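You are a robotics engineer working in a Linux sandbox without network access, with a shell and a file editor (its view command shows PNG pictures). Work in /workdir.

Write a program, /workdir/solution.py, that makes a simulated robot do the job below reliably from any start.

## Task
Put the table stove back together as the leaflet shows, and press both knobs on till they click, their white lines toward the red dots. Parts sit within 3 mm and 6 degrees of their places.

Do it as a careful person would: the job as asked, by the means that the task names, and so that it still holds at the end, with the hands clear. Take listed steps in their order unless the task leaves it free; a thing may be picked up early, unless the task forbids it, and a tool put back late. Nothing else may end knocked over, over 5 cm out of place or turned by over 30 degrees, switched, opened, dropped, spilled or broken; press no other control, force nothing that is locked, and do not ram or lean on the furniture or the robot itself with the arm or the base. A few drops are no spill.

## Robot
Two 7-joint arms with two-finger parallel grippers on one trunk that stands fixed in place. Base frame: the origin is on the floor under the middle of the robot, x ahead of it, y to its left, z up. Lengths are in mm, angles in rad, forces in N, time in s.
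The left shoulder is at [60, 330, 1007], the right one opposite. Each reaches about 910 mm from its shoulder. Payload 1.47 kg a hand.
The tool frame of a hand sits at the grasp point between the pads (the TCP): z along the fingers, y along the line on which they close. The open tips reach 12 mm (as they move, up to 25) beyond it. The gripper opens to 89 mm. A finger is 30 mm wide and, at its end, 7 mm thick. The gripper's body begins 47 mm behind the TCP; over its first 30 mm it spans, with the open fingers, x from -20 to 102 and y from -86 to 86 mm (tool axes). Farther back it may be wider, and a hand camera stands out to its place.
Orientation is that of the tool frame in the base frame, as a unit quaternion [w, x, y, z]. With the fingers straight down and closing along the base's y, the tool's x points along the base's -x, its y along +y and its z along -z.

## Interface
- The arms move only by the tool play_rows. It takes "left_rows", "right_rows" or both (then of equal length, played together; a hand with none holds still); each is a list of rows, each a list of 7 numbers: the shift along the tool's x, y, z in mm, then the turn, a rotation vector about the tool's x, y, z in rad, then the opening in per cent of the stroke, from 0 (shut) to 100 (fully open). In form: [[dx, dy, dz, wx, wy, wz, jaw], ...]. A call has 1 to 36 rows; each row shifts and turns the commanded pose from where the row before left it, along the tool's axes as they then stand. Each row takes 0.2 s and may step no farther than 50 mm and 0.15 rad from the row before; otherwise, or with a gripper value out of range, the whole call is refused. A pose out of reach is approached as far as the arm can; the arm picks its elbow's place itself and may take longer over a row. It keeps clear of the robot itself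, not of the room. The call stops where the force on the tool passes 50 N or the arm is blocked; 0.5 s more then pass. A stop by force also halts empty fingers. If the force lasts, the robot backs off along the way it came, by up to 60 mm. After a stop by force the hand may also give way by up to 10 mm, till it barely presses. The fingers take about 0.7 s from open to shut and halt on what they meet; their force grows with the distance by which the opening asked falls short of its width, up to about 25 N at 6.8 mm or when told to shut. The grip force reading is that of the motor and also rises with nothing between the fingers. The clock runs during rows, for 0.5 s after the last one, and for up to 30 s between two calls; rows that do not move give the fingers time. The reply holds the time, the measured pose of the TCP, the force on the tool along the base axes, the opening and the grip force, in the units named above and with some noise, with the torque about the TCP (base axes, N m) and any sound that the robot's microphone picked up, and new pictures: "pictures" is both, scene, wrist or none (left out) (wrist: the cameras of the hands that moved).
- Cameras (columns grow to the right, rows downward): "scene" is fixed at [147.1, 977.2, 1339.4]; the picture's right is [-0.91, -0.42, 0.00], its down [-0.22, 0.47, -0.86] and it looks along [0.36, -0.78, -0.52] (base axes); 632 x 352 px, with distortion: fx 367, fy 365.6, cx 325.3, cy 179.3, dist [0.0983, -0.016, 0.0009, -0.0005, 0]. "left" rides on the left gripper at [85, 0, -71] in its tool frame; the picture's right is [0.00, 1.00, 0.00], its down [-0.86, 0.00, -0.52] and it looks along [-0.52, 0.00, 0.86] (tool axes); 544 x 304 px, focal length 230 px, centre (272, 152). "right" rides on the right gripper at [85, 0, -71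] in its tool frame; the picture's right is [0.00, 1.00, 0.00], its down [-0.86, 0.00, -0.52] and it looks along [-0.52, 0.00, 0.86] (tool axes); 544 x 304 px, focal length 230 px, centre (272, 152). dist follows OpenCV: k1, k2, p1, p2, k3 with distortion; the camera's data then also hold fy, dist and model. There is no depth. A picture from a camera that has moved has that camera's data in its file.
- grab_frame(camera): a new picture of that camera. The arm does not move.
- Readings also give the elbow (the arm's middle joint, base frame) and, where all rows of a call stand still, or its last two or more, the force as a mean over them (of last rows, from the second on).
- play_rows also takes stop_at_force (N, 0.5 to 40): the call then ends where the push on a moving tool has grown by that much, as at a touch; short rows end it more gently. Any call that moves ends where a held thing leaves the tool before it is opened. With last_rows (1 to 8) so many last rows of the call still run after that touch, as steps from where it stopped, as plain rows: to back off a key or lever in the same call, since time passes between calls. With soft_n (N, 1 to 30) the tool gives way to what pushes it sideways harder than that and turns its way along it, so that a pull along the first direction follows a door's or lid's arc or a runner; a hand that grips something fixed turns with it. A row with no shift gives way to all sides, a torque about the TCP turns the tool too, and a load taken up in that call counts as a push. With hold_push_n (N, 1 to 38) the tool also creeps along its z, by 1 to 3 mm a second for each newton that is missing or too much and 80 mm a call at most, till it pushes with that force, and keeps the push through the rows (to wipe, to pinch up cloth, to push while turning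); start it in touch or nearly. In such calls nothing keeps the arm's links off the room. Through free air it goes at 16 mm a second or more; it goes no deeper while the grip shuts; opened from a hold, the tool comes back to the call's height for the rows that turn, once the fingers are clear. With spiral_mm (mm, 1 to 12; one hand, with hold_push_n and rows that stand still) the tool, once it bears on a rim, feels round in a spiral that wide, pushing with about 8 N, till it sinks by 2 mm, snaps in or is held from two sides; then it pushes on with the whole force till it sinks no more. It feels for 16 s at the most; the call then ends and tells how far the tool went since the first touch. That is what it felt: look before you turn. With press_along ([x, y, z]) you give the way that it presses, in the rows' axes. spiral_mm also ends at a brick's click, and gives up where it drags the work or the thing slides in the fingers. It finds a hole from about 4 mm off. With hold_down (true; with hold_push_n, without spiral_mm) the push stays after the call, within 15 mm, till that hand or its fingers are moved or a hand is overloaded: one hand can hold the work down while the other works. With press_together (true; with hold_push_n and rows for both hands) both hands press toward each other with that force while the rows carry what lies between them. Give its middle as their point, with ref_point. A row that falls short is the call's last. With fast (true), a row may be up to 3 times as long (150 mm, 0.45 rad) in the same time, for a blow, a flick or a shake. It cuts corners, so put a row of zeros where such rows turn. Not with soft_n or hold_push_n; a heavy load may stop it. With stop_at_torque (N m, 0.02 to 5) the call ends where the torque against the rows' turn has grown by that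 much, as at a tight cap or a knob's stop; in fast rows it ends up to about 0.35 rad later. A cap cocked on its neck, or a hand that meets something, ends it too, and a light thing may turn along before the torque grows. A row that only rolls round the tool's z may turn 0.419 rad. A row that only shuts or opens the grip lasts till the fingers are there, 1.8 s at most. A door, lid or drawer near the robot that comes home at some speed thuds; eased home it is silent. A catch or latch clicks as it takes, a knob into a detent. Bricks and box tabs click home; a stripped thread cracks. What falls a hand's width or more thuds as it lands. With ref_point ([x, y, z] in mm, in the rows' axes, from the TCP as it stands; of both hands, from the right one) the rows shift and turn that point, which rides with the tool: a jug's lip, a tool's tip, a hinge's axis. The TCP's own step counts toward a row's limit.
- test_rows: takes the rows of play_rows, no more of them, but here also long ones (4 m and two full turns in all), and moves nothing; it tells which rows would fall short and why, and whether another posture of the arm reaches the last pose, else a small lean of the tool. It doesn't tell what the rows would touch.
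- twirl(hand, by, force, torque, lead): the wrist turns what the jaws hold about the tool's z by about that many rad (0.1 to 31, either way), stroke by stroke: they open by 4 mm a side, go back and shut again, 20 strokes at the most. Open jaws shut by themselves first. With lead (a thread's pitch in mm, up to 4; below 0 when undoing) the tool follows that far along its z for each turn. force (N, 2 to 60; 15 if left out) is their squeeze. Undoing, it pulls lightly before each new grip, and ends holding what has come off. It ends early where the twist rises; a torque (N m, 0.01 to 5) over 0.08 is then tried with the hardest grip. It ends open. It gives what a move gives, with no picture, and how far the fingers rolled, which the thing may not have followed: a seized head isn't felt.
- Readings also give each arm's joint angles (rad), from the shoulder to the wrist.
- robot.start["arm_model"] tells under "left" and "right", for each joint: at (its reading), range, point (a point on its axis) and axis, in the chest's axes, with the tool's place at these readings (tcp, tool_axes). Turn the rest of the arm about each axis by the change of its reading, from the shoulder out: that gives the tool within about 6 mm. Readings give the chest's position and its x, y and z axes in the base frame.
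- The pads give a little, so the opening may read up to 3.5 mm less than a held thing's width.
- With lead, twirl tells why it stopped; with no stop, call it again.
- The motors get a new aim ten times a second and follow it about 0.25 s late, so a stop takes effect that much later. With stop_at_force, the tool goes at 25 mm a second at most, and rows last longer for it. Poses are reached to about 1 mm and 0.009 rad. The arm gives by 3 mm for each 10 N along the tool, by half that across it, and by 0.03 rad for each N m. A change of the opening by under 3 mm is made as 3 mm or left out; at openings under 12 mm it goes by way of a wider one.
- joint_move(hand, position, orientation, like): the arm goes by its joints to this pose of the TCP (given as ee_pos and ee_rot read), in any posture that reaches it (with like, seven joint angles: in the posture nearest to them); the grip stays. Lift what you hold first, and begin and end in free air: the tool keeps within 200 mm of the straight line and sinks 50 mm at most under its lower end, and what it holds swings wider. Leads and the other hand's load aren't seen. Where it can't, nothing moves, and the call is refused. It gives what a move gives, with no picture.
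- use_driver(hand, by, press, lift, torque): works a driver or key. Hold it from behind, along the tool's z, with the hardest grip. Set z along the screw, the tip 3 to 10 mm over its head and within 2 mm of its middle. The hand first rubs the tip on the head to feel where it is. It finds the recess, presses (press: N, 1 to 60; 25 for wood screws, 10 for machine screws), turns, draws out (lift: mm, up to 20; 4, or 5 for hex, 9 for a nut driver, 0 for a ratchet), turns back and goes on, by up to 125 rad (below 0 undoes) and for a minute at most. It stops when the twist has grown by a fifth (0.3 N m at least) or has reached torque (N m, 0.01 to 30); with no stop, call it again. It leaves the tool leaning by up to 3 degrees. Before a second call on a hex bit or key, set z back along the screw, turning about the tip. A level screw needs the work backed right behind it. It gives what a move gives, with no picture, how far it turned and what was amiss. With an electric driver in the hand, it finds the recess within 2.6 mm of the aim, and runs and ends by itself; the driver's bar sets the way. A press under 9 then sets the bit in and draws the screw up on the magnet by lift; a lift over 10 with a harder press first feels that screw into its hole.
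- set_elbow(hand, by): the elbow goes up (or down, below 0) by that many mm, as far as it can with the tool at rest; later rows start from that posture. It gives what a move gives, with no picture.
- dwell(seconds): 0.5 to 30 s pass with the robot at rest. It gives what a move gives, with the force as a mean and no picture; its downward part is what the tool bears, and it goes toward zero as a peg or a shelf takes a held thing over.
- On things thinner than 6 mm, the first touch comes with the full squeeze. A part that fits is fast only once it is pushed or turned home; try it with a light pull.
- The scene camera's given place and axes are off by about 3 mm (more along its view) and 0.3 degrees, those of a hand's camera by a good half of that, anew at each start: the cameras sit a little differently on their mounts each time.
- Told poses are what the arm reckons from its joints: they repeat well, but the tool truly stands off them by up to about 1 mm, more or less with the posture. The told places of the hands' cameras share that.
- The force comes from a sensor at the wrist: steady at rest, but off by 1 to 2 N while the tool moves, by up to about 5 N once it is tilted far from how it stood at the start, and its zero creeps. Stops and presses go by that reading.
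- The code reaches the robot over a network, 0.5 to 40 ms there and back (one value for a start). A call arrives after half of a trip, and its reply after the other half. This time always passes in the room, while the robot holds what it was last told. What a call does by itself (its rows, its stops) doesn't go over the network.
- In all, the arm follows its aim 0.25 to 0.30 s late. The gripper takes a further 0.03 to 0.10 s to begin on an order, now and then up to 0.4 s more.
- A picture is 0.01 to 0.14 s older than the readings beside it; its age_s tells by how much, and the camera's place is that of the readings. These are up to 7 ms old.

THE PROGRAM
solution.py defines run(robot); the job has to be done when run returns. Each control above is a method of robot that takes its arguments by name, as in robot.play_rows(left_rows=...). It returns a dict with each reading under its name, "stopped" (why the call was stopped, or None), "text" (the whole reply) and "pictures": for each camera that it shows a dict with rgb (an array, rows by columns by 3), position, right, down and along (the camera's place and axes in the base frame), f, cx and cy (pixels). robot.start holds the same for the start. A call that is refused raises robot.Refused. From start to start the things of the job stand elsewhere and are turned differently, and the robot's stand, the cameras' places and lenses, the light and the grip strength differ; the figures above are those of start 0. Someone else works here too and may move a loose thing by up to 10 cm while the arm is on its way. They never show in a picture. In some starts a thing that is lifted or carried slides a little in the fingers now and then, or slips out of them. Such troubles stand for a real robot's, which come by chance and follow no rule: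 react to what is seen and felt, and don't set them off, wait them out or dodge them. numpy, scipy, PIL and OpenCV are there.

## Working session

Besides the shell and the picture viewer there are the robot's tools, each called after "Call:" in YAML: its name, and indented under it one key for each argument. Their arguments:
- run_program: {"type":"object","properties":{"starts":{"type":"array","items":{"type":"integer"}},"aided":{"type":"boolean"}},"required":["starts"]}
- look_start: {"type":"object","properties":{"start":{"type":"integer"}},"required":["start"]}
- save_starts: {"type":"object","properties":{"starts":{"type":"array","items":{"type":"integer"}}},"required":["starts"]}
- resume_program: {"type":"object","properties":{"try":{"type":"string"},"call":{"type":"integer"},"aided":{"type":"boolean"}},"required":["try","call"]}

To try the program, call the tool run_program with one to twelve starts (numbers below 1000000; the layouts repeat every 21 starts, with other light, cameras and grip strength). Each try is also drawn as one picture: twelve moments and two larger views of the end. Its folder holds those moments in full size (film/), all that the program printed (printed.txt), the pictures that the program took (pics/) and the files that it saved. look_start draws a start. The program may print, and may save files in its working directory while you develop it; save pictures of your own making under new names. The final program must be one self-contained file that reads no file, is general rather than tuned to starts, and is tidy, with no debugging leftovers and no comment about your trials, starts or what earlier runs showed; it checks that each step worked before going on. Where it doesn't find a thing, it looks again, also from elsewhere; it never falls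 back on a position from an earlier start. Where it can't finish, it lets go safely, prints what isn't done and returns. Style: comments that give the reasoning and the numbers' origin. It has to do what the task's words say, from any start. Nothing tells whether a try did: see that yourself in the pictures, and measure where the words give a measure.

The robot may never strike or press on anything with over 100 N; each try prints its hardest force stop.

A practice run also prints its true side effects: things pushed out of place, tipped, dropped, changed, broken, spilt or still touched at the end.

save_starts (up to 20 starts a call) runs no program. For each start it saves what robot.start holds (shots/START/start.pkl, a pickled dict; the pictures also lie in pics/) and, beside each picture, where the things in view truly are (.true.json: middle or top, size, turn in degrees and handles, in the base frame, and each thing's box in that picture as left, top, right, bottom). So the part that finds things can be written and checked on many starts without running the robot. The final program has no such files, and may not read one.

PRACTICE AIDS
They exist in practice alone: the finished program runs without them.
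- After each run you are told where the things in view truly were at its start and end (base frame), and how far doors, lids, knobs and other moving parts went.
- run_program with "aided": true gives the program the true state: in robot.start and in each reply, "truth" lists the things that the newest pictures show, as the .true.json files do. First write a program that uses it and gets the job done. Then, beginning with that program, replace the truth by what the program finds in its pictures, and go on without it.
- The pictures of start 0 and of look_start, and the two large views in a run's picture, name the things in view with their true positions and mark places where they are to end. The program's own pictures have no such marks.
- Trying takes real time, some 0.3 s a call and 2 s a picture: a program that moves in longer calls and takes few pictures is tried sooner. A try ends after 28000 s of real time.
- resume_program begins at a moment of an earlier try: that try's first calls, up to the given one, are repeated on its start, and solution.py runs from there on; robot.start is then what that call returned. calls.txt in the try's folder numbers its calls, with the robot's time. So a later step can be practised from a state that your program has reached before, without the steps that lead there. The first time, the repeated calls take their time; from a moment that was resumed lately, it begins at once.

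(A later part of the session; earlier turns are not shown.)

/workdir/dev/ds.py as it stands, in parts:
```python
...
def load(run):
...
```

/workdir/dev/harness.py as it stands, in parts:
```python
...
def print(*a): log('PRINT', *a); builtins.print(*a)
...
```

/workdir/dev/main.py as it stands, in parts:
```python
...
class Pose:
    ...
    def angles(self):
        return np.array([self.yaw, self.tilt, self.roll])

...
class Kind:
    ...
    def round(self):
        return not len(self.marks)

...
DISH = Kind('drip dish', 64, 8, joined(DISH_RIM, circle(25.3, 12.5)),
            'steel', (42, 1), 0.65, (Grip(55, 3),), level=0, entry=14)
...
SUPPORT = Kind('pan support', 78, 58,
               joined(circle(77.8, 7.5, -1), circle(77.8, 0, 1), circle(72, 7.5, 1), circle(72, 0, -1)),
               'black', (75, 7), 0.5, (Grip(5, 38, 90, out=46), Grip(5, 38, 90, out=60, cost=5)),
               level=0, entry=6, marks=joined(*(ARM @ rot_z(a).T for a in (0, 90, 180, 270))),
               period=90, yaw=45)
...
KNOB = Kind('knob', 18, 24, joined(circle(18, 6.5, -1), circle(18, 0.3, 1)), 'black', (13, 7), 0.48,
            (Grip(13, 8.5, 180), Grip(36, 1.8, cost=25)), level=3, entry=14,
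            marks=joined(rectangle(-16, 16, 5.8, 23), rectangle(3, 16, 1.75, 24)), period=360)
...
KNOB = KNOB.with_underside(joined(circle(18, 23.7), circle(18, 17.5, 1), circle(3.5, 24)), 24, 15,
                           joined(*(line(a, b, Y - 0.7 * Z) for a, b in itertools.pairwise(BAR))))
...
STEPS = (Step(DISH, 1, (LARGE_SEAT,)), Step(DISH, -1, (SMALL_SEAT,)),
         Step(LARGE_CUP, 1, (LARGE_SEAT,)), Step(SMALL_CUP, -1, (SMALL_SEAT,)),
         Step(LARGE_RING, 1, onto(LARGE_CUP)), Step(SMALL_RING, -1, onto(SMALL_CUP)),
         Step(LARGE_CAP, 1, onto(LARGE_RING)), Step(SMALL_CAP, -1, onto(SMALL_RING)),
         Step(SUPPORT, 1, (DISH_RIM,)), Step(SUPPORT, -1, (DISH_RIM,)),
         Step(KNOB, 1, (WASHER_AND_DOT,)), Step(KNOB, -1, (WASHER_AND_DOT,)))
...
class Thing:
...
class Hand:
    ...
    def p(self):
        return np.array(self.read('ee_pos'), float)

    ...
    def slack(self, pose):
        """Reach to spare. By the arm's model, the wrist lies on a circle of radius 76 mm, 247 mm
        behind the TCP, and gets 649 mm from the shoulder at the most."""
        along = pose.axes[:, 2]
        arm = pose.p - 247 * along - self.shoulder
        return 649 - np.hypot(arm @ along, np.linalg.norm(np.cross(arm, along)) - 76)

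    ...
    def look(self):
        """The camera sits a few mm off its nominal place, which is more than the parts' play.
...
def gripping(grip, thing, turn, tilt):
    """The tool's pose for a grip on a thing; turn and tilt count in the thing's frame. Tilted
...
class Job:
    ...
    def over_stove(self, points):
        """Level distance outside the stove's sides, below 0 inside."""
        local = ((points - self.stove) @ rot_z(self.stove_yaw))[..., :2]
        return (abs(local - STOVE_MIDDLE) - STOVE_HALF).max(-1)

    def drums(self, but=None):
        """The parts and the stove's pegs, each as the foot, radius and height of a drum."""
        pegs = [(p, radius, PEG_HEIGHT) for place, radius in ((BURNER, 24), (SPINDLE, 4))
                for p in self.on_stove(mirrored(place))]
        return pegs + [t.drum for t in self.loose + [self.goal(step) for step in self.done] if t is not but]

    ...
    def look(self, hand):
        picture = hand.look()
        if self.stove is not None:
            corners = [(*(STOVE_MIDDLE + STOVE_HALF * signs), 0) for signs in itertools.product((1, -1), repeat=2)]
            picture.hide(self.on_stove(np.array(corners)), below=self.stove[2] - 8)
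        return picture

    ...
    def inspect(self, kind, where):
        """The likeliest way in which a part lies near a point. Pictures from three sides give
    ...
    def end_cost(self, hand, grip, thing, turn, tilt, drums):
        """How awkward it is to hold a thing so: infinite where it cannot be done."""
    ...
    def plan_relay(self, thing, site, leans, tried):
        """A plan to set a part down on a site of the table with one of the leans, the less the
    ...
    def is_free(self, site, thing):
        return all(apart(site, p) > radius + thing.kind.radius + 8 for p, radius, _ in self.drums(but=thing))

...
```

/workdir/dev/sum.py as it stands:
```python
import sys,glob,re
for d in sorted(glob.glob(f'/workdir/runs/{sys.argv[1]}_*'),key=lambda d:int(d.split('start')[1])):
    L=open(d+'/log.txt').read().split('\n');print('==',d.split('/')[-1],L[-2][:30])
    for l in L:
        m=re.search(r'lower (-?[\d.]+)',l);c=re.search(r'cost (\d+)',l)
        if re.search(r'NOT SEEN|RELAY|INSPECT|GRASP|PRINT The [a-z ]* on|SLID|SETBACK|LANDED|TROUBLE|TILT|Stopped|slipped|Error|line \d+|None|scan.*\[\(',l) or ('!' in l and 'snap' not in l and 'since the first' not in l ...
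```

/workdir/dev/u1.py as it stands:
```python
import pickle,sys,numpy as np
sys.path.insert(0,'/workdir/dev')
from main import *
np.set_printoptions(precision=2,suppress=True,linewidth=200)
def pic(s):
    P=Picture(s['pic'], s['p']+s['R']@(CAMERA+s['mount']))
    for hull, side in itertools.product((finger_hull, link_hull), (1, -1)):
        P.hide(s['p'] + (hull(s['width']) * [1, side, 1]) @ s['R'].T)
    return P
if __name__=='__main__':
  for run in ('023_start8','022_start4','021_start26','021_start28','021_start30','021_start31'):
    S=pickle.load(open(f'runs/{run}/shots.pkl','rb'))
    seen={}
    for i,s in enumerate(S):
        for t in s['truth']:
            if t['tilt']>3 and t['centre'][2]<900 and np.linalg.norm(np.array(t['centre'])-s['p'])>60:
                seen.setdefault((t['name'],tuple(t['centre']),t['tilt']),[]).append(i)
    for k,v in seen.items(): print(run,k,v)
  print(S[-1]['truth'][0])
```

Call:
run_program:
  starts: [57,58,59,60,61,62]
  aided: true

```text
start 57: the program ran to its end; ended at 919 s after 364 calls; force stops 0; side effects: none; picture: runs/028_start57/film.png
truly, at the start (base frame, mm): drip dish middle [526.0, 496.0, 746.0], turned -145.0 degrees; large burner cup middle [472.0, 240.0, 752.0], turned -91.0 degrees; large burner ring middle [453.0, 156.0, 748.0], turned -83.0 degrees; large burner cap middle [451.0, -75.0, 748.0], turned -70.0 degrees; pan support middle [770.0, 481.0, 769.0], turned -94.0 degrees; drip dish middle [477.0, -351.0, 746.0], turned 92.0 degrees; small burner cup middle [427.0, 0.0, 752.0], turned -95.0 degrees; small burner ring middle [431.0, -153.0, 748.0], turned -90.0 degrees; small burner cap middle [445.0, 333.0, 748.0], turned 65.0 degrees; pan support middle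 [716.0, -378.0, 769.0], turned 14.0 degrees; stove knob middle [580.0, 346.0, 752.0], turned 50.0 degrees; stove knob middle [436.0, -221.0, 752.0], turned -59.0 degrees; table stove middle [652.0, 50.0, 783.0], turned -90.0 degrees
truly, at the end (base frame, mm): drip dish middle [662.0, 177.0, 818.0], turned -176.0 degrees; large burner cup middle [662.0, 178.0, 826.0], turned -150.0 degrees; large burner ring middle [662.0, 178.0, 840.0], turned -80.0 degrees; large burner cap middle [662.0, 177.0, 849.0], turned -26.0 degrees; pan support middle [723.0, 294.0, 813.0], turned -147.0 degrees; drip dish middle [662.0, -78.0, 818.0], turned 122.0 degrees; small burner cup middle [663.0, -78.0, 826.0], turned 156.0 degrees; small burner ring middle [662.0, -78.0, 840.0], turned -110.0 degrees; small burner cap middle [663.0, -78.0, 849.0], turned 35.0 degrees; pan support middle [716.0, -378.0, 769.0], turned 14.0 degrees; stove knob middle [580.0, 346.0, 752.0], turned 50.0 degrees; stove knob middle [436.0, -221.0, 752.0], turned -59.0 degrees
The small burner cup on the right: it slipped out of the fingers.
The large burner ring on the left: it slipped out of the fingers.
The small burner ring on the right: it slipped out of the fingers.
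The large burner cap on the left: it slipped out of the fingers.
The pan support on the left: it slipped out of the fingers.
Stopped: no grip takes the pan support on the left from where it lies. Not done: pan support on the left, pan support on the right, knob on the left, knob on the right

start 58: the program ran to its end; ended at 810 s after 338 calls; force stops 0; side effects: none; picture: runs/028_start58/film.png
truly, at the start (base frame, mm): drip dish middle [557.0, 435.0, 746.0], turned -155.0 degrees; large burner cup middle [518.0, 247.0, 752.0], turned -99.0 degrees; large burner ring middle [491.0, 152.0, 748.0], turned -96.0 degrees; large burner cap middle [527.0, -82.0, 748.0], turned -79.0 degrees; pan support middle [833.0, 509.0, 769.0], turned -135.0 degrees; drip dish middle [548.0, -362.0, 746.0], turned -85.0 degrees; small burner cup middle [501.0, 17.0, 752.0], turned -98.0 degrees; small burner ring middle [485.0, -186.0, 748.0], turned -58.0 degrees; small burner cap middle [485.0, 84.0, 748.0], turned 8.0 degrees; pan support middle [744.0, -410.0, 769.0], turned -78.0 degrees; stove knob middle [691.0, 352.0, 752.0], turned -135.0 degrees; stove knob middle [584.0, -233.0, 752.0], turned -63.0 degrees; table stove middle [702.0, 50.0, 783.0], turned -90.0 degrees
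truly, at the end (base frame, mm): drip dish middle [713.0, 178.0, 818.0], turned -145.0 degrees; large burner cup middle [713.0, 178.0, 826.0], turned -84.0 degrees; large burner ring middle [713.0, 178.0, 840.0], turned -85.0 degrees; large burner cap middle [712.0, 178.0, 849.0], turned -30.0 degrees; pan support middle [738.0, 413.0, 773.0], turned -148.0 degrees; drip dish middle [712.0, -78.0, 818.0], turned -83.0 degrees; small burner cup middle [712.0, -78.0, 826.0], turned -127.0 degrees; small burner ring middle [712.0, -77.0, 840.0], turned -59.0 degrees; small burner cap middle [711.0, -78.0, 849.0], turned -97.0 degrees; pan support middle [744.0, -410.0, 769.0], turned -78.0 degrees; stove knob middle [685.0, 343.0, 752.0], turned -133.0 degrees; stove knob middle [584.0, -233.0, 752.0], turned -63.0 degrees
The drip dish on the left: it slipped out of the fingers.
The drip dish on the right: it slipped out of the fingers.
The large burner cap on the left: it slipped out of the fingers.
The small burner cap on the right: it slipped out of the fingers.
The pan support on the left: it slipped out of the fingers.
Stopped: no grip takes the pan support on the left from where it lies. Not done: pan support on the left, pan support on the right, knob on the left, knob on the right

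start 59: the program ran to its end; ended at 1169 s after 458 calls; force stops 0; side effects: none; picture: runs/028_start59/film.png
truly, at the start (base frame, mm): drip dish middle [530.0, 374.0, 746.0], turned -158.0 degrees; large burner cup middle [432.0, 177.0, 752.0], turned -85.0 degrees; large burner ring middle [467.0, 102.0, 748.0], turned 179.0 degrees; large burner cap middle [439.0, -347.0, 748.0], turned 0.0 degrees; pan support middle [781.0, 419.0, 769.0], turned -148.0 degrees; drip dish middle [572.0, -455.0, 746.0], turned -111.0 degrees; small burner cup middle [472.0, -39.0, 752.0], turned 3.0 degrees; small burner ring middle [437.0, -123.0, 748.0], turned -91.0 degrees; small burner cap middle [422.0, 32.0, 748.0], turned -4.0 degrees; pan support middle [829.0, -345.0, 769.0], turned 0.0 degrees; stove knob middle [426.0, 248.0, 752.0], turned 177.0 degrees; stove knob middle [531.0, -301.0, 752.0], turned -96.0 degrees; table stove middle [651.0, 0.0, 783.0], turned -90.0 degrees
truly, at the end (base frame, mm): drip dish middle [662.0, 128.0, 818.0], turned -173.0 degrees; large burner cup middle [662.0, 127.0, 826.0], turned -66.0 degrees; large burner ring middle [662.0, 128.0, 840.0], turned -31.0 degrees; large burner cap middle [662.0, 128.0, 849.0], turned 108.0 degrees; pan support middle [662.0, 127.0, 841.0], turned 180.0 degrees; drip dish middle [661.0, -129.0, 818.0], turned -81.0 degrees; small burner cup middle [662.0, -129.0, 826.0], turned -149.0 degrees; small burner ring middle [663.0, -129.0, 840.0], turned -106.0 degrees; small burner cap middle [663.0, -129.0, 849.0], turned -69.0 degrees; pan support middle [661.0, -130.0, 841.0], turned 90.0 degrees; stove knob middle [560.0, 36.0, 826.0], turned -90.0 degrees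; stove knob middle [560.0, -36.0, 826.0], turned -90.0 degrees
The large burner cap on the left: it slipped out of the fingers.
The small burner cap on the right: it slipped out of the fingers.
The pan support on the right: it slipped out of the fingers.
The stove is together, and both knobs have clicked.

start 60: the program ran to its end; ended at 827 s after 380 calls; force stops 0; side effects: none; picture: runs/028_start60/film.png
truly, at the start (base frame, mm): drip dish middle [550.0, 385.0, 746.0], turned 36.0 degrees; large burner cup middle [502.0, 156.0, 752.0], turned 168.0 degrees; large burner ring middle [499.0, 67.0, 748.0], turned 178.0 degrees; large burner cap middle [527.0, -203.0, 748.0], turned 172.0 degrees; pan support middle [779.0, 379.0, 769.0], turned 7.0 degrees; drip dish middle [589.0, -541.0, 746.0], turned -89.0 degrees; small burner cup middle [516.0, -96.0, 752.0], turned 130.0 degrees; small burner ring middle [477.0, -293.0, 748.0], turned -176.0 degrees; small burner cap middle [499.0, -1.0, 748.0], turned 48.0 degrees; pan support middle [777.0, -398.0, 769.0], turned -180.0 degrees; stove knob middle [594.0, 245.0, 752.0], turned -54.0 degrees; stove knob middle [551.0, -416.0, 752.0], turned 53.0 degrees; table stove middle [701.0, -50.0, 783.0], turned -90.0 degrees
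truly, at the end (base frame, mm): drip dish middle [712.0, 78.0, 818.0], turned 66.0 degrees; large burner cup middle [712.0, 78.0, 826.0], turned 168.0 degrees; large burner ring middle [712.0, 78.0, 840.0], turned -170.0 degrees; large burner cap middle [711.0, 78.0, 849.0], turned 173.0 degrees; pan support middle [713.0, 77.0, 841.0], turned -90.0 degrees; drip dish middle [713.0, -178.0, 818.0], turned -60.0 degrees; small burner cup middle [713.0, -178.0, 826.0], turned 114.0 degrees; small burner ring middle [713.0, -178.0, 840.0], turned -160.0 degrees; small burner cap middle [714.0, -178.0, 849.0], turned -83.0 degrees; pan support middle [713.0, -178.0, 841.0], turned -90.0 degrees; stove knob middle [610.0, -14.0, 826.0], turned -90.0 degrees; stove knob middle [610.0, -86.0, 826.0], turned -90.0 degrees
The drip dish on the left: it slipped out of the fingers.
The small burner ring on the right: it slipped out of the fingers.
The small burner cap on the right: it slipped out of the fingers.
The small burner cap on the right: it slipped out of the fingers.
The small burner cap on the right: it slipped out of the fingers.
The pan support on the left: it slipped out of the fingers.
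The knob on the right: it slipped out of the fingers.
The stove is together, and both knobs have clicked.

start 61: the program ran to its end; ended at 729 s after 295 calls; force stops 0; side effects: none; picture: runs/028_start61/film.png
truly, at the start (base frame, mm): drip dish middle [541.0, 289.0, 746.0], turned -2.0 degrees; large burner cup middle [488.0, 34.0, 752.0], turned -82.0 degrees; large burner ring middle [512.0, -69.0, 748.0], turned -94.0 degrees; large burner cap middle [495.0, -266.0, 748.0], turned -100.0 degrees; pan support middle [782.0, 267.0, 769.0], turned -157.0 degrees; drip dish middle [541.0, -562.0, 746.0], turned 47.0 degrees; small burner cup middle [514.0, -146.0, 752.0], turned -92.0 degrees; small burner ring middle [601.0, -396.0, 748.0], turned -73.0 degrees; small burner cap middle [469.0, 152.0, 748.0], turned 96.0 degrees; pan support middle [803.0, -465.0, 769.0], turned 92.0 degrees; stove knob middle [579.0, 174.0, 752.0], turned 113.0 degrees; stove knob middle [489.0, -352.0, 752.0], turned 56.0 degrees; table stove middle [701.0, -100.0, 783.0], turned -90.0 degrees
truly, at the end (base frame, mm): drip dish middle [712.0, 28.0, 818.0], turned -31.0 degrees; large burner cup middle [712.0, 27.0, 826.0], turned -82.0 degrees; large burner ring middle [712.0, 28.0, 840.0], turned -93.0 degrees; large burner cap middle [712.0, 28.0, 849.0], turned -85.0 degrees; pan support middle [718.0, 67.0, 847.0], turned -178.0 degrees; drip dish middle [712.0, -228.0, 818.0], turned 92.0 degrees; small burner cup middle [712.0, -228.0, 826.0], turned 179.0 degrees; small burner ring middle [712.0, -227.0, 840.0], turned 27.0 degrees; small burner cap middle [712.0, -228.0, 849.0], turned 66.0 degrees; pan support middle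 [803.0, -465.0, 769.0], turned 92.0 degrees; stove knob middle [579.0, 174.0, 752.0], turned 113.0 degrees; stove knob middle [489.0, -352.0, 752.0], turned 56.0 degrees
The small burner cup on the right: it slipped out of the fingers.
The small burner ring on the right: it slipped out of the fingers.
The small burner ring on the right: the arm did not get there.
The pan support on the left: it slipped out of the fingers.
Stopped: no grip takes the pan support on the left from where it lies. Not done: pan support on the left, pan support on the right, knob on the left, knob on the right

start 62: the program ran to its end; ended at 568 s after 270 calls; force stops 0; side effects: none; picture: runs/028_start62/film.png
truly, at the start (base frame, mm): drip dish middle [541.0, 360.0, 746.0], turned 152.0 degrees; large burner cup middle [446.0, 196.0, 752.0], turned -92.0 degrees; large burner ring middle [468.0, 106.0, 748.0], turned -87.0 degrees; large burner cap middle [455.0, -86.0, 748.0], turned -96.0 degrees; pan support middle [803.0, 401.0, 769.0], turned -20.0 degrees; drip dish middle [568.0, -384.0, 746.0], turned -88.0 degrees; small burner cup middle [475.0, 6.0, 752.0], turned 90.0 degrees; small burner ring middle [437.0, -190.0, 748.0], turned 7.0 degrees; small burner cap middle [415.0, -7.0, 748.0], turned -116.0 degrees; pan support middle [790.0, -353.0, 769.0], turned 164.0 degrees; stove knob middle [414.0, 281.0, 752.0], turned -122.0 degrees; stove knob middle [432.0, -296.0, 752.0], turned -75.0 degrees; table stove middle [651.0, 0.0, 783.0], turned -90.0 degrees
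truly, at the end (base frame, mm): drip dish middle [662.0, 129.0, 818.0], turned 136.0 degrees; large burner cup middle [663.0, 128.0, 826.0], turned -80.0 degrees; large burner ring middle [663.0, 128.0, 840.0], turned -92.0 degrees; large burner cap middle [662.0, 128.0, 849.0], turned -65.0 degrees; pan support middle [662.0, 129.0, 841.0], turned -90.0 degrees; drip dish middle [661.0, -127.0, 818.0], turned -73.0 degrees; small burner cup middle [662.0, -128.0, 826.0], turned -60.0 degrees; small burner ring middle [662.0, -128.0, 840.0], turned -7.0 degrees; small burner cap middle [661.0, -128.0, 849.0], turned -146.0 degrees; pan support middle [661.0, -128.0, 841.0], turned -180.0 degrees; stove knob middle [560.0, 36.0, 826.0], turned -90.0 degrees; stove knob middle [560.0, -36.0, 826.0], turned -90.0 degrees
The drip dish on the left: it slipped out of the fingers.
The large burner cup on the left: it slipped out of the fingers.
The small burner ring on the right: it slipped out of the fingers.
The stove is together, and both knobs have clicked.
```

```bash
cd /workdir; python dev/sum.py 028 190 | grep -v "SETBACK it sl\|PRINT The\|held thing left\|GRASP True\|  lower"
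```

```text
== 028_start57 [359   919] cpu 213.5765154959
[ 14    36] scan #4 [457. 180.] 8 [('small burner ring', array([ 432., -157.,  739.]), 'err [ 1. -4. -1.]')]
[ 16    44] scan #5 [497. 470.] 8 [('small burner ring', array([ 432., -157.,  739.]), 'err [ 1. -4. -1.]')]
[ 18    52] scan #6 [737. 450.] 9 [('small burner ring', array([ 432., -157.,  739.]), 'err [ 1. -4. -1.]')]
[ 57   154]   see #18 match 0.1 shift [10.2 -9.7] NOT SEEN err [ 36.  -26.7  -1. ]
[ 86   214] LANDED small burner cup from [  35. -151.   53.] at [  42. -150.    3.] tilt 0
[ 93   222]   INSPECT #26 [ 621. -101.  864.] 1.39 [627.5 -99.9 813.2] err [-0.5  0.1 -0.8]
[ 97   242] scan #29 [426.   0.] 9 [('knob', array([ 435. , -226.6,  739. ]), 'err [-1.  -5.6 -1. ] yaw 0.8'), ('small burner ring', array([ 430.4, -157.4,  739. ]), 'err [-0.6 -4.4 -1. ]')]
[ 97   242] RELAY small burner cup [627.5 -99.9 813.2] to [426.2   0.3 739. ] lean 0 right cost 0 w 44 out 0 tilt 0 angles [23. -0.  0.]>[48. -0.  0.]
[107   271] LANDED small burner cup from [-159.  -50.  -60.] at [-158.  -50.  -71.] tilt 0
[116   294]   INSPECT #30 [428.   0. 751.] 1.59 [427.   -2.4 742.1] err [-1.  -2.4  2.1]
[118   312] scan #33 [472. 239.] 9 [('knob', array([ 435. , -226.6,  739. ]), 'err [-1.  -5.6 -1. ] yaw 0.8'), ('small burner ring', array([ 430.4, -157.4,  739. ]), 'err [-0.6 -4.4 -1. ]')]
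[118   312] RELAY small burner cup [427.   -2.4 742.1] to [472.  239.3 739. ] lean 0 left cost 10 w 44 out 0 tilt 0 angles [-48.  -0.   0.]>[-162.   -0.    0.]
[130   351] LANDED small burner cup from [-114.  189.  -57.] at [-112.  189.  -71.] tilt 0
[137   364]   INSPECT #34 [472. 239. 754.] 1.64 [474.  237.8 739. ] err [ 0.  -1.2 -1. ]
[161   420] LANDED large burner ring from [ 30. 140.  69.] at [  1. 137.   6.] tilt 19
[168   427]   INSPECT #43 [616. 190. 880.] 1.71 [590.1 187.9 818.2] err [0.6 1.2 0.8] TILT 19 seen 18
[170   448] scan #46 [526. 496.] 8 [('knob', array([ 435. , -226.6,  739. ]), 'err [-1.  -5.6 -1. ] yaw 0.8'), ('small burner ring', array([ 430.4, -157.4,  739. ]), 'err [-0.6 -4.4 -1. ]')]
[170   448] RELAY large burner ring [590.1 187.9 818.2] to [526.1 496.3 739. ] lean 0 left cost 10 w 58 out 0 tilt 0 angles [-11.  18.   1.]>[20. -0.  0.]
[179   472] LANDED large burner ring from [-60. 446. -62.] at [-60. 445. -71.] tilt 0
[186   480]   INSPECT #47 [526. 496. 749.] 1.74 [526.2 495.5 739. ] err [ 0.2  0.5 -1. ]
[211   538] LANDED small burner ring from [  34. -152.   66.] at [   5. -160.    4.] tilt 17
[218   546]   INSPECT #56 [ 620. -102.  877.] 1.64 [ 592.3 -108.9  815.5] err [-0.8  0.2  0.2] TILT 17 seen 17
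[220   565] RELAY small burner ring [ 592.3 -108.9  815.5] to [ 475.9 -350.4  739. ] lean 0 right cost 11 w 46 out 0 tilt 0 angles [30. 17. -2.]>[-3. -0.  0.]
[229   588] LANDED small burner ring from [-111. -400.  -63.] at [-110. -400.  -71.] tilt 0
[236   596]   INSPECT #60 [ 476. -350.  748.] 1.74 [ 475.7 -350.2  739. ] err [-0.3 -0.2 -1. ]
[262   655] LANDED large burner cap from [-125. -109.    3.] at [-131.  -47.  -71.] tilt 180
[272   678]   INSPECT #69 [461. -59. 814.] 1.33 [454.3   3.  739. ] err [-0.7 -0.  -1. ] TILT 180 seen 180
[282   713]   INSPECT #72 [454.   3. 747.] 1.43 [455.2   3.1 739. ] err [ 0.2  0.1 -1. ] TILT 180 seen 180
[285   737] RELAY large burner cap [455.2   3.1 739. ] to [ 483.5 -350.8  774.9] lean 72 right cost 73 w 44 out 0 tilt -45 angles [186. -45.   0.]>[-3. 63.  0.]
[294   768] LANDED large burner cap from [-110. -400.  -48.] at [-140. -399.  -71.] tilt 0
[304   791]   INSPECT #76 [ 476. -350.  763.] 1.40 [ 446.1 -348.7  739. ] err [ 0.1  0.3 -1. ]
[328   855]   peek #85 [0.91, 0.96, 0.72] seat [1.9 2.1 0. ] sunk [0.4] w 30.8 left slide [ 0.9  2.6 -1.5] tilt 1 SLID
[344   884] LANDED pan support from [ 97. 195.  86.] at [137. 244. -27.] tilt 41
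[351   892]   INSPECT #89 [683. 245. 897.] 1.24 [714.9 277.6 790.1] err [ 0.6  0.7 -1.1] yaw 6.2 TILT 41 seen 41
[357   905]   INSPECT #92 [724. 295. 812.] 1.28 [714.8 277.5 790.4] err [ 0.5  0.6 -0.8] yaw 6.1 TILT 41 seen 41
[357   905] PRINT Stopped: no grip takes the pan support on the left from where it lies. Not done: pan support on the left, pan support on the right, knob on the left, knob on the right
== 028_start58 [333   810] cpu 177.249557081
[ 38   110] LANDED drip dish from [-42. 289.  17.] at [-52. 319. -71.] tilt 0
[ 45   117]   INSPECT #12 [595. 339. 830.] 1.59 [586.1 369.1 741.3] err [0.1 0.1 1.8]
[ 71   175] LANDED drip dish from [ -10. -181.   30.] at [ -25. -211.    1.] tilt 0
[ 78   183]   INSPECT #21 [ 627. -131.  843.] 1.45 [ 613.9 -161.2  812.4] err [ 0.9 -0.2  0.9]
[ 80   192] RELAY drip dish [ 613.9 -161.2  812.4] to [ 549.4 -362.3  741.3] lean 0 right cost 0 w 55 out 0 tilt 0 angles [22. -0.  0.]>[-4. -0.  0.]
[ 89   216] LANDED drip dish from [ -88. -412.  -69.] at [ -89. -412.  -71.] tilt 0
[ 96   224]   INSPECT #25 [ 550. -362.  744.] 1.60 [ 549.8 -362.5  741.3] err [ 0.8 -0.5  1.8]
[139   317]   see #39 match 0.06 shift [ 1.1 -9.3] NOT SEEN err [-10.5 -57.5   1.3]
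[181   398] LANDED large burner cap from [-87. -87.  20.] at [-149.  -26.  -73.] tilt 180
[191   422]   INSPECT #51 [551. -37. 833.] 1.49 [489.3  24.2 741.3] err [0.3 0.2 1.3] TILT 180 seen 180
[201   458]   INSPECT #54 [489.  24. 749.] 1.45 [489.6  24.3 741.3] err [0.6 0.3 1.3] TILT 180 seen 180
[203   480] RELAY large burner cap [489.6  24.3 741.3] to [565.2 436.2 777.2] lean 72 left cost 73 w 44 out 0 tilt -45 angles [118. -45.   0.]>[12. 63.  0.]
[212   509] LANDED large burner cap from [-80. 384. -49.] at [-31. 393. -73.] tilt 180
[222   527]   INSPECT #58 [557. 434. 765.] 1.53 [607.7 443.1 741.3] err [0.7 0.1 1.3] TILT 180 seen 180
[228   546]   INSPECT #61 [608. 443. 749.] 1.54 [607.6 443.3 741.3] err [0.6 0.3 1.3] TILT 180 seen 180
[230   565] RELAY large burner cap [607.6 443.3 741.3] to [565.2 436.2 777.2] lean 72 left cost 73 w 44 out 0 tilt -45 angles [-144.  -45.    0.]>[12. 63.  0.]
[239   595] LANDED large burner cap from [-80. 385. -48.] at [-105.  384.  -73.] tilt 0
[246   604]   INSPECT #65 [558. 435. 765.] 1.51 [533.4 433.9 741.3] err [ 0.4 -0.1  1.3]
[274   676] LANDED small burner cap from [  26. -141.   69.] at [   1. -149.    2.] tilt 41
[281   683]   INSPECT #74 [663. -91. 883.] 1.36 [643.7 -95.6 817.9] err [0.5 0.6 1.1] TILT 41 seen 40
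[283   700] scan #77 [ 549. -362.] 5 [('small burner cap', array([643.7, -95.6, 817.9]), 'err [0.5 0.6 1.1] TILT 41 seen 40')]
[283   700] RELAY small burner cap [643.7 -95.6 817.9] to [ 549.4 -362.3  741.3] lean 0 right cost 22 w 32 out 0 tilt -10 angles [31. 30.  1.]>[ -4. -10.   0.]
[292   722] LANDED small burner cap from [ -88. -412.  -65.] at [ -89. -412.  -73.] tilt 0
[299   731]   INSPECT #78 [ 550. -362.  749.] 1.59 [ 549.9 -362.3  741.3] err [ 0.9 -0.3  1.3]
[324   789] LANDED pan support from [110. 347.  26.] at [100. 363. -69.] tilt 3
[331   797]   INSPECT #87 [747. 397. 839.] 1.33 [737.9 412.7 743.6] err [ 0.9  1.  -0.5] yaw 0.3 TILT 3 seen 3
[331   797] PRINT Stopped: no grip takes the pan support on the left from where it lies. Not done: pan support on the left, pan support on the right, knob on the left, knob on the right
== 028_start59 [455  1168] cpu 310.60924792
[ 43   124]   see #14 match 0.1 shift [-11.4   0.4] NOT SEEN err [50.4  4.7 -0.5]
[128   294] LANDED large burner cap from [-111. -249.   20.] at [-181. -232.  -72.] tilt 180
[135   302]   INSPECT #38 [ 476. -248.  832.] 1.44 [ 405.4 -230.9  740. ] err [-0.6  0.1  0. ] TILT 180 seen 180
[141   322]   INSPECT #41 [ 405. -231.  748.] 1.48 [ 405.6 -231.4  740. ] err [-0.4 -0.4  0. ] TILT 180 seen 180
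[143   344] RELAY large burner cap [ 405.6 -231.4  740. ] to [ 578.8 -455.1  775.9] lean 72 right cost 72 w 44 out 0 tilt -45 angles [-131.  -45.    0.]>[-14.  63.  -0.]
[155   388] LANDED large burner cap from [ -15. -454.  -47.] at [  29. -465.  -72.] tilt 180
[165   407]   INSPECT #45 [ 572. -454.  765.] 1.50 [ 616.  -464.4  740. ] err [-0.  -0.4  0. ] TILT 180 seen 180
[167   427] RELAY large burner cap [ 616.  -464.4  740. ] to [ 578.8 -455.1  775.9] lean 72 right cost 73 w 44 out 0 tilt -45 angles [-170.  -45.    0.]>[-14.  63.  -0.]
[176   457] LANDED large burner cap from [ -15. -453.  -47.] at [ -43. -445.  -72.] tilt 0
[186   477]   INSPECT #49 [ 572. -453.  765.] 1.54 [ 544.  -443.7  740. ] err [-0.   0.3  0. ]
[211   532] LANDED small burner cap from [-120.   -8.   11.] at [-146.   55.  -72.] tilt 180
[218   540]   INSPECT #58 [467.  -8. 823.] 1.52 [440.9  56.1 740. ] err [-0.1  0.1  0. ] TILT 180 seen 180
[227   568]   INSPECT #61 [441.  56. 748.] 1.50 [440.3  55.6 740. ] err [-0.7 -0.4  0. ] TILT 180 seen 180
[229   589] RELAY small burner cap [440.3  55.6 740. ] to [536.5 374.8 770.2] lean 72 left cost 72 w 32 out 0 tilt -45 angles [-193.  -45.    0.]>[ 5. 63.  0.]
[236   617]    ! play_rows ['left hand out of reach, approached as far as the arm can: row 1 (row 1: joint 5 at its end (1 is at the shoulder); short by 3.0 mm and 0.017 rad)']
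[239   620] LANDED small burner cap from [-57. 374. -19.] at [-58. 373. -64.] tilt 97
[249   639]   INSPECT #65 [530. 375. 793.] 0.80 [537.4 374.7 751.6] err [ 1.6  0.4 -0.1] TILT 97 seen 122
[252   657]    ! play_rows ['left hand out of reach, approached as far as the arm can: row 8 (row 8: joint 2, 4 at its end (1 is at the shoulder); short by 18.0 mm and 0.0 rad)']
[255   664]    ! play_rows ["left hand out of reach, approached as far as the arm can: row 7 (row 7: the arm would meet the robot's body; short by 7.0 mm and 0.017 rad)"]
[257   665]    ! play_rows ["left hand out of reach, approached as far as the arm can: row 2 (row 2: the arm would meet the robot's body; short by 14.0 mm and 0.017 rad)"]
[262   673]    ! play_rows ["left hand out of reach, approached as far as the arm can: row 2 (row 2: the arm would meet the robot's body; short by 18.0 mm and 0.0 rad)"]
[265   680]   INSPECT #69 [384. 348. 748.] 0.39 [366.3 427.4 743.7] err [-160.4   50.    -5.5] TILT 97 seen 149
[274   708]   INSPECT #72 [694. 411. 748.] 0.48 [693.3 415.8 751. ] err [172.2  42.   -4.6] TILT 97 seen 93
[282   731]   INSPECT #76 [762. 345. 748.] 0.47 [830.2 384.2 754.9] err [308.1   6.2  -0.4] TILT 97 seen 95
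[288   752]   INSPECT #79 [762. 441. 748.] 0.46 [724.1 394.1 755. ] err [188.1  16.2  -0.6] TILT 97 seen 93
[291   774]    ! play_rows ['left hand out of reach, approached as far as the arm can: row 6 (row 6: joint 2, 4 at its end (1 is at the shoulder); short by 18.0 mm and 0.0 rad)']
[294   783]    ! play_rows ['left hand out of reach, approached as far as the arm can: row 10 (row 10: joint 2, 4 at its end (1 is at the shoulder); short by 30.0 mm and 0.052 rad)']
[296   784]    ! play_rows ['left hand out of reach, approached as far as the arm can: row 2 (row 2: joint 2, 4 at its end (1 is at the shoulder); short by 18.0 mm and 0.017 rad)']
[299   794]    ! play_rows ['left hand out of reach, approached as far as the arm can: row 8 (row 8: joint 2, 4 at its end (1 is at the shoulder); short by 6.0 mm and 0.017 rad)']
[302   796]   INSPECT #83 [359. 254. 748.] 0.48 [420.9 249.1 757.8] err [-113.1 -125.     8. ] TILT 97 seen 141
[308   816]   INSPECT #86 [380. 212. 748.] 0.53 [411.9 240.5 757.4] err [-111.9 -134.5    7.4] TILT 97 seen 139
[318   845]   INSPECT #91 [752. 649. 748.] 0.30 [829.3 677.6 777. ] err [300.8 302.4  28.9] TILT 97 seen 170
[326   871]   INSPECT #95 [437. 225. 748.] 0.47 [513.9 205.5 794.8] err [  -7.9 -168.5   42.1] TILT 97 seen 115
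[336   903]   INSPECT #100 [363.  35. 748.] 0.44 [300.8  84.5 750.7] err [-236.1 -290.7   -5.6] TILT 97 seen 88
[338   923] scan #103 [529. 374.] 5 [('small burner cap', array([537.4, 374.7, 751.6]), 'err [ 1.6  0.4 -0.1] TILT 97 seen 122')]
[338   923] RELAY small burner cap [537.4 374.7 751.6] to [534.5 374.6 772.7] lean 45 left cost 39 w 32 out 0 tilt -80 angles [  2. -22.   0.]>[ 5. 55.  0.]
[350   953] LANDED small burner cap from [-57. 373. -48.] at [-62. 373. -72.] tilt 0
[357   962]   INSPECT #104 [530. 374. 764.] 1.54 [523.9 373.9 740. ] err [-1.1 -0.1  0. ]
[395  1047] LANDED pan support from [ 162. -347.   -6.] at [ 192. -347.  -72.] tilt 0
[402  1056]   INSPECT #117 [ 749. -346.  806.] 1.41 [ 778.3 -346.6  740. ] err [-0.7 -0.6  0. ] yaw -0.0
[410  1081]   peek #122 [0.84, 0.55] seat [-0.1 -0.5  0. ] sunk [2.9] w 4.8 left slide [-1.5 -0.3 -1. ] tilt 2 SLID
== 028_start60 [375   826] cpu 152.202737208
[ 17    47] scan #5 [549. 372.] 7 [('small burner cap', array([501.5,   6.4, 740.5]), 'err [2.5 7.4 0.5]')]
[ 19    56] scan #6 [789. 351.] 8 [('small burner cap', array([501.5,   6.4, 740.5]), 'err [2.5 7.4 0.5]')]
[ 22    68] scan #7 [ 507. -178.] 10 [('large burner ring', array([500.8,  71.2, 740.5]), 'err [1.8 4.2 0.5]'), ('large burner cup', array([504.1, 159.9, 740.5]), 'err [2.1 3.9 0.5]')]
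[ 24    76] scan #8 [ 547. -468.] 11 [('large burner ring', array([500.8,  71.2, 740.5]), 'err [1.8 4.2 0.5]'), ('large burner cup', array([504.1, 159.9, 740.5]), 'err [2.1 3.9 0.5]')]
[ 26    84] scan #9 [ 787. -449.] 12 [('large burner ring', array([500.8,  71.2, 740.5]), 'err [1.8 4.2 0.5]'), ('large burner cup', array([504.1, 159.9, 740.5]), 'err [2.1 3.9 0.5]')]
[ 38   110] LANDED drip dish from [-53. 326. -17.] at [-59. 345. -56.] tilt 14
[ 45   118]   INSPECT #12 [585. 278. 796.] 1.66 [580.5 294.2 753.7] err [ 0.9 -1.   0.1] TILT 14 seen 14
[ 47   129] scan #15 [551. 384.] 12 [('large burner ring', array([500.8,  71.2, 740.5]), 'err [1.8 4.2 0.5]')]
[ 47   129] RELAY drip dish [580.5 294.2 753.7] to [551.1 384.5 740.5] lean 0 left cost 11 w 55 out 0 tilt 0 angles [-53.  13.  -1.]>[ 6. -0.  0.]
[ 56   152] LANDED drip dish from [-86. 433. -68.] at [-87. 434. -70.] tilt 0
[ 63   160]   INSPECT #16 [552. 385. 744.] 1.54 [551.5 384.1 740.5] err [ 0.5 -0.9  1. ]
[121   281]   see #35 match 0.05 shift [6.4 8.8] NOT SEEN err [ 15.8 -60.8   0.5]
[150   331] LANDED small burner ring from [-130. -229.  -28.] at [-159. -247.  -72.] tilt 0
[157   338]   INSPECT #43 [ 508. -277.  785.] 1.76 [ 480.7 -295.   740.5] err [1.7 1.  0.5]
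[195   426] LANDED small burner cap from [-120.   28.   -2.] at [-136.   45.  -69.] tilt 40
[202   434]   INSPECT #55 [518. -20. 811.] 1.55 [506.2  -6.6 745.4] err [1.  1.2 0.6] TILT 40 seen 39
[206   460] scan #58 [551. 384.] 5 [('small burner cap', array([506.2,  -6.6, 745.4]), 'err [1.  1.2 0.6] TILT 40 seen 39')]
[206   460] RELAY small burner cap [506.2  -6.6 745.4] to [551.1 384.5 740.5] lean 0 left cost 21 w 32 out 0 tilt -5 angles [-49.  34.  -1.]>[ 6. -5.  0.]
[214   476] LANDED small burner cap from [-119.  163.  -21.] at [-115.  126.  -72.] tilt 0
[221   484]   INSPECT #59 [519. 114. 791.] 1.46 [522.9  76.3 740.5] err [-0.1 -0.7  0.5]
[231   517] LANDED small burner cap from [-115.  126.  -28.] at [-115.  126.  -72.] tilt 0
[238   531]   INSPECT #64 [523.  77. 785.] 1.41 [523.6  76.6 740.5] err [ 0.6 -0.4  0.5]
[265   598] LANDED pan support from [103. 250.  86.] at [106. 275. -27.] tilt 42
[272   607]   INSPECT #73 [741. 201. 898.] 1.28 [745.4 205.3 791.2] err [ 1.2 -1.2 -1.3] yaw 1.0 TILT 42 seen 42
[274   618] scan #76 [779. 378.] 4 [('pan support', array([745.4, 205.3, 791.2]), 'err [ 1.2 -1.2 -1.3] yaw 1.0 TILT 42 seen 42')]
[274   618] RELAY pan support [745.4 205.3 791.2] to [779.3 378.2 740.5] lean 0 left cost 48 w 5 out 46 tilt 20 angles [ 57. -14. -26.]>[ 4. 20.  0.]
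[283   641] LANDED pan support from [142. 427. -45.] at [141. 428. -72.] tilt 0
[290   649]   INSPECT #77 [780. 378. 768.] 1.42 [780.4 378.1 740.5] err [ 1.4 -0.9  0.5] yaw -0.1
[326   722]   peek #90 [0.88, 0.78] seat [-0.3 -1.6  0. ] sunk [4.6] w 12.7 left slide [ 0.6  0.  -0.2] tilt 1 SLID
[348   764] LANDED knob from [ -84. -304.  -25.] at [-108. -337.  -72.] tilt 0
[355   775]   INSPECT #94 [ 553. -353.  788.] 1.16 [ 531.7 -385.4  740.5] err [1.7 0.6 0.5] yaw -0.9
== 028_start61 [292   729] cpu 157.898173774
[ 83   207] LANDED small burner cup from [-108.  -54.   24.] at [-87. -94. -72.] tilt 180
[ 90   215]   INSPECT #24 [ 529. -154.  836.] 1.64 [ 550.1 -193.4  739.9] err [ 0.1  0.6 -0.1] TILT 180 seen 180
[ 92   241] RELAY small burner cup [ 550.1 -193.4  739.9] to [ 541.7 -561.   739.9] lean 180 right cost 101 w 44 out 0 tilt 60 angles [-2. 60.  0.]>[-26.  60.   0.]
[104   279] LANDED small burner cup from [ -95. -461.  -48.] at [ -99. -461.  -72.] tilt 180
[114   298]   INSPECT #28 [ 542. -561.  764.] 1.65 [ 539.  -560.5  739.9] err [ 1.   0.5 -0.1] TILT 180 seen 180
[116   318] RELAY small burner cup [ 539.  -560.5  739.9] to [ 552.  -566.   778.3] lean 72 right cost 66 w 44 out 0 tilt -45 angles [123. -45.   0.]>[-26.  63.   0.]
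[125   349] LANDED small burner cup from [ -95. -461.  -50.] at [-117. -451.  -72.] tilt 0
[135   368]   INSPECT #32 [ 542. -561.  762.] 1.67 [ 520.3 -550.2  739.9] err [ 0.3  0.8 -0.1]
[175   454] LANDED small burner ring from [ -30. -281.   20.] at [ -65. -329.  -72.] tilt 180
[182   463]   INSPECT #45 [ 607. -381.  832.] 1.54 [ 572.3 -428.4  739.9] err [ 0.3  0.6 -0.1] TILT 180 seen 180
[188   482]   INSPECT #48 [ 572. -428.  748.] 1.55 [ 572.3 -428.1  739.9] err [ 0.3  0.9 -0.1] TILT 180 seen 180
[190   500] RELAY small burner ring [ 572.3 -428.1  739.9] to [ 548.5 -564.3  776.8] lean 72 right cost 71 w 46 out 0 tilt -45 angles [-166.  -45.    0.]>[-26.  63.   0.]
[199   530] LANDED small burner ring from [ -95. -461.  -48.] at [-122. -452.  -72.] tilt 0
[206   538]   INSPECT #52 [ 542. -561.  764.] 1.75 [ 515.2 -551.9  739.9] err [ 0.2  0.1 -0.1]
[213   564]    ! play_rows ['right hand out of reach, approached as far as the arm can: row 19 (row 19: joint 6 at its end (1 is at the shoulder); short by 19.0 mm and 0.035 rad)']
[213   564] SETBACK the arm did not get there
[218   574] LANDED small burner ring from [-121. -452.  -64.] at [-122. -452.  -72.] tilt 0
[225   582]   INSPECT #57 [ 516. -552.  748.] 1.73 [ 515.5 -552.1  739.9] err [ 0.5 -0.1 -0.1]
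[283   709] LANDED pan support from [ 75. 130.  85.] at [ 82. 166.   7.] tilt 5
[290   718]   INSPECT #76 [712.  30. 897.] 1.28 [718.4  64.2 818.7] err [ 0.8 -0.1  0.6] yaw 0.2 TILT 5 seen 5
[290   718] PRINT Stopped: no grip takes the pan support on the left from where it lies. Not done: pan support on the left, pan support on the right, knob on the left, knob on the right
== 028_start62 [267   568] cpu 76.199007112
[ 39   109] LANDED drip dish from [-34. 310.  15.] at [-37. 331. -70.] tilt 0
[ 46   117]   INSPECT #12 [554. 310. 827.] 1.57 [549.6 330.6 740. ] err [-1.4 -0.4  0.5]
[ 85   197] LANDED large burner cup from [-127.  190.   24.] at [-138.  190.  -72.] tilt 0
[ 92   205]   INSPECT #25 [461. 190. 836.] 1.69 [450. 190. 740.] err [ 0. -0. -0.]
[123   283]   see #36 match 0.2 shift [-9.   3.9] NOT SEEN err [  9.6 -46.7  -0. ]
[151   335] LANDED small burner ring from [-128. -184.  -12.] at [-148. -188.  -72.] tilt 0
[158   343]   INSPECT #44 [ 460. -185.  800.] 1.75 [ 440.3 -188.   740. ] err [ 0.3 -0.  -0. ]
```

```bash
cd /workdir/dev; cat > w4.py <<'EOF'
from u1 import *
import main
KINDS={k.name:k for k in (s.kind for s in STEPS)};KINDS['stove knob']=KNOB
class R: start={}
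class H: pass
def state(run,idx,ndone,where):
    S=pickle.load(open(f'/workdir/runs/{run}/shots.pkl','rb'))
    j=Job(R);j.stove,j.stove_yaw=S[idx]['stove'];j.done=list(STEPS[:ndone])
    first={};now={}
    def th(t): k=KINDS[t['name']];return Thing(k,np.r_[t['centre'][:2],j.table],t['yaw']+(90 if k is KNOB else 45))
    for s in S[:11]:
        for t in s['truth']:
            if t['name'] in KINDS: first.setdefault((t['name'],tuple(t['centre'])),t)
    j.sites=[th(t) for t in first.values()]
    step=STEPS[ndone]
    for t in j.sites:
        for s in STEPS[ndone+1:]:
            if s.kind is t.kind and (t.kind not in (DISH,SUPPORT) or (t.p[1]-j.stove[1])*s.side>0) and t not in j.loose: j.loose.append(t)
    shots=iter(S[idx:idx+3])
    def look_down(*a):
        h=H();h.look=lambda:pic(next(shots));return j.look(h)
    j.look_down=look_down;j.scan=lambda *a:None
    t=j.inspect(step.kind,np.array(where,float));j.loose.append(t)
    return j,step,t
if __name__=='__main__':
  out=[]
  for a in (('028_start57',92,8,[724,295,812]),('028_start58',87,8,[747,397,839]),('028_start61',76,8,[712,30,897])):
    j,step,t=state(*a);out.append((j.stove,j.stove_yaw,[(x.kind.name,x.p,x.yaw,x.lean) for x in j.loose],[(x.kind.name,x.p,x.yaw) for x in j.sites]))
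    print(a,t.p,t.yaw,t.lean,[(x.kind.name,x.p) for x in j.loose])
    dr=j.drums(but=t)
    for hand in j.hands[:1]:
      for g in t.kind.grips:
        for turn in range(-180,181,90):
            print(g.out,turn,[ (tilt,round(c)) for tilt in range(-60,61,10) if np.isfinite(c:=j.end_cost(hand,g,t,turn,tilt,dr))],gripping(g,t,turn,0).angles.round(),round(hand.slack(gripping(g,t,turn,0))))
    for s in j.sites:
        if s.kind.radius>=64: print('site',s.p,j.is_free(s.p,t),j.over_stove(s.p).round(),bool(j.plan_relay(t,s.p,(0,),())))
  pickle.dump(out,open('/tmp/w4.pkl','wb'))
EOF
python w4.py
```

```text
('028_start57', 92, 8, [724, 295, 812]) [714.81 277.52 790.41] 174.0911864388037 (np.float64(-36.83195686809732), np.float64(18.80211489932617)) [('pan support', array([ 716.  , -378.  ,  739.03])), ('knob', array([580.  , 346.  , 739.03])), ('knob', array([ 436.  , -221.  ,  739.03])), ('pan support', array([714.81, 277.52, 790.41]))]
46 -180 [] [  0. -18. -38.] -2
46 -90 [] [ 79. -39.  14.] -38
46 0 [] [180.  18.  38.] -83
46 90 [] [259.  39. -14.] -48
46 180 [] [360. -18. -38.] -2
60 -180 [] [  0. -18. -38.] 11
60 -90 [] [ 79. -39.  14.] -37
60 0 [] [180.  18.  38.] -95
60 90 [] [259.  39. -14.] -51
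60 180 [] [360. -18. -38.] 11
site [526.   496.   739.03] True 211.0 False
site [770.   481.   739.03] True 196.0 False
site [ 477.   -351.    739.03] True 166.0 False
site [ 716.   -378.    739.03] False 193.0 False
('028_start58', 87, 8, [747, 397, 839]) [737.9  412.67 743.55] 77.3146242675763 (np.float64(-2.6756701385051427), np.float64(1.9586167788525441)) [('pan support', array([ 744.  , -410.  ,  741.32])), ('knob', array([691.  , 352.  , 741.32])), ('knob', array([ 584.  , -233.  ,  741.32])), ('pan support', array([737.9 , 412.67, 743.55]))]
46 -180 [(-40, 43), (-30, 25), (-20, 22)] [-103.    3.   -1.] 10
46 -90 [(0, 5), (10, 9), (20, 14), (30, 19), (40, 24), (50, 29), (60, 34)] [-13.  -1.  -3.] 70
46 0 [(0, 16), (10, 10), (20, 15), (30, 24), (40, 43), (50, 62)] [77. -3.  1.] 42
46 90 [] [167.   1.   3.] -15
46 180 [] [257.   3.  -1.] 10
60 -180 [(-40, 43), (-30, 25), (-20, 26)] [-103.    3.   -1.] 5
60 -90 [(-10, 21), (0, 5), (10, 9), (20, 14), (30, 19), (40, 24), (50, 29), (60, 34)] [-13.  -1.  -3.] 83
60 0 [(-10, 29), (0, 12), (10, 10), (20, 15), (30, 24), (40, 44), (50, 88)] [77. -3.  1.] 46
60 90 [] [167.   1.   3.] -28
60 180 [] [257.   3.  -1.] 5
site [557.   435.   741.32] True 150.0 True
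site [833.   509.   741.32] True 224.0 True
site [ 548.   -362.    741.32] True 177.0 True
site [ 744.   -410.    741.32] False 225.0 False
('028_start61', 76, 8, [712, 30, 897]) [718.41  64.15 818.68] 47.2261467701922 (np.float64(-5.367629273527229), np.float64(0.8714445389587383)) [('pan support', array([ 803.  , -465.  ,  739.27])), ('knob', array([579.  , 174.  , 739.27])), ('knob', array([ 489.  , -352.  ,  739.27])), ('pan support', array([718.41,  64.15, 818.68]))]
46 -180 [(-50, 57), (-40, 40), (-30, 23), (-20, 30)] [-133.    5.    3.] -9
46 -90 [(0, 8), (10, 13), (20, 18), (30, 23), (40, 28), (50, 33), (60, 38)] [-43.   3.  -5.] 51
46 0 [(0, 23), (10, 11), (20, 16), (30, 21), (40, 40), (50, 58), (60, 82)] [47. -5. -3.] 26
46 90 [(-40, 39), (-30, 32), (-20, 27)] [137.  -3.   5.] -33
46 180 [] [227.   5.   3.] -9
60 -180 [(-50, 81), (-40, 39), (-30, 23), (-20, 35)] [-133.    5.    3.] -15
60 -90 [(0, 8), (10, 13), (20, 18), (30, 23), (40, 28), (50, 33), (60, 38)] [-43.   3.  -5.] 64
60 0 [(0, 19), (10, 11), (20, 16), (30, 21), (40, 40), (50, 58), (60, 74)] [47. -5. -3.] 30
60 90 [] [137.  -3.   5.] -45
60 180 [] [227.   5.   3.] -15
site [541.   289.   739.27] True 154.0 True
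site [782.   267.   739.27] True 131.0 True
site [ 541.   -562.    739.27] True 227.0 True
site [ 803.   -465.    739.27] False 131.0 False
```

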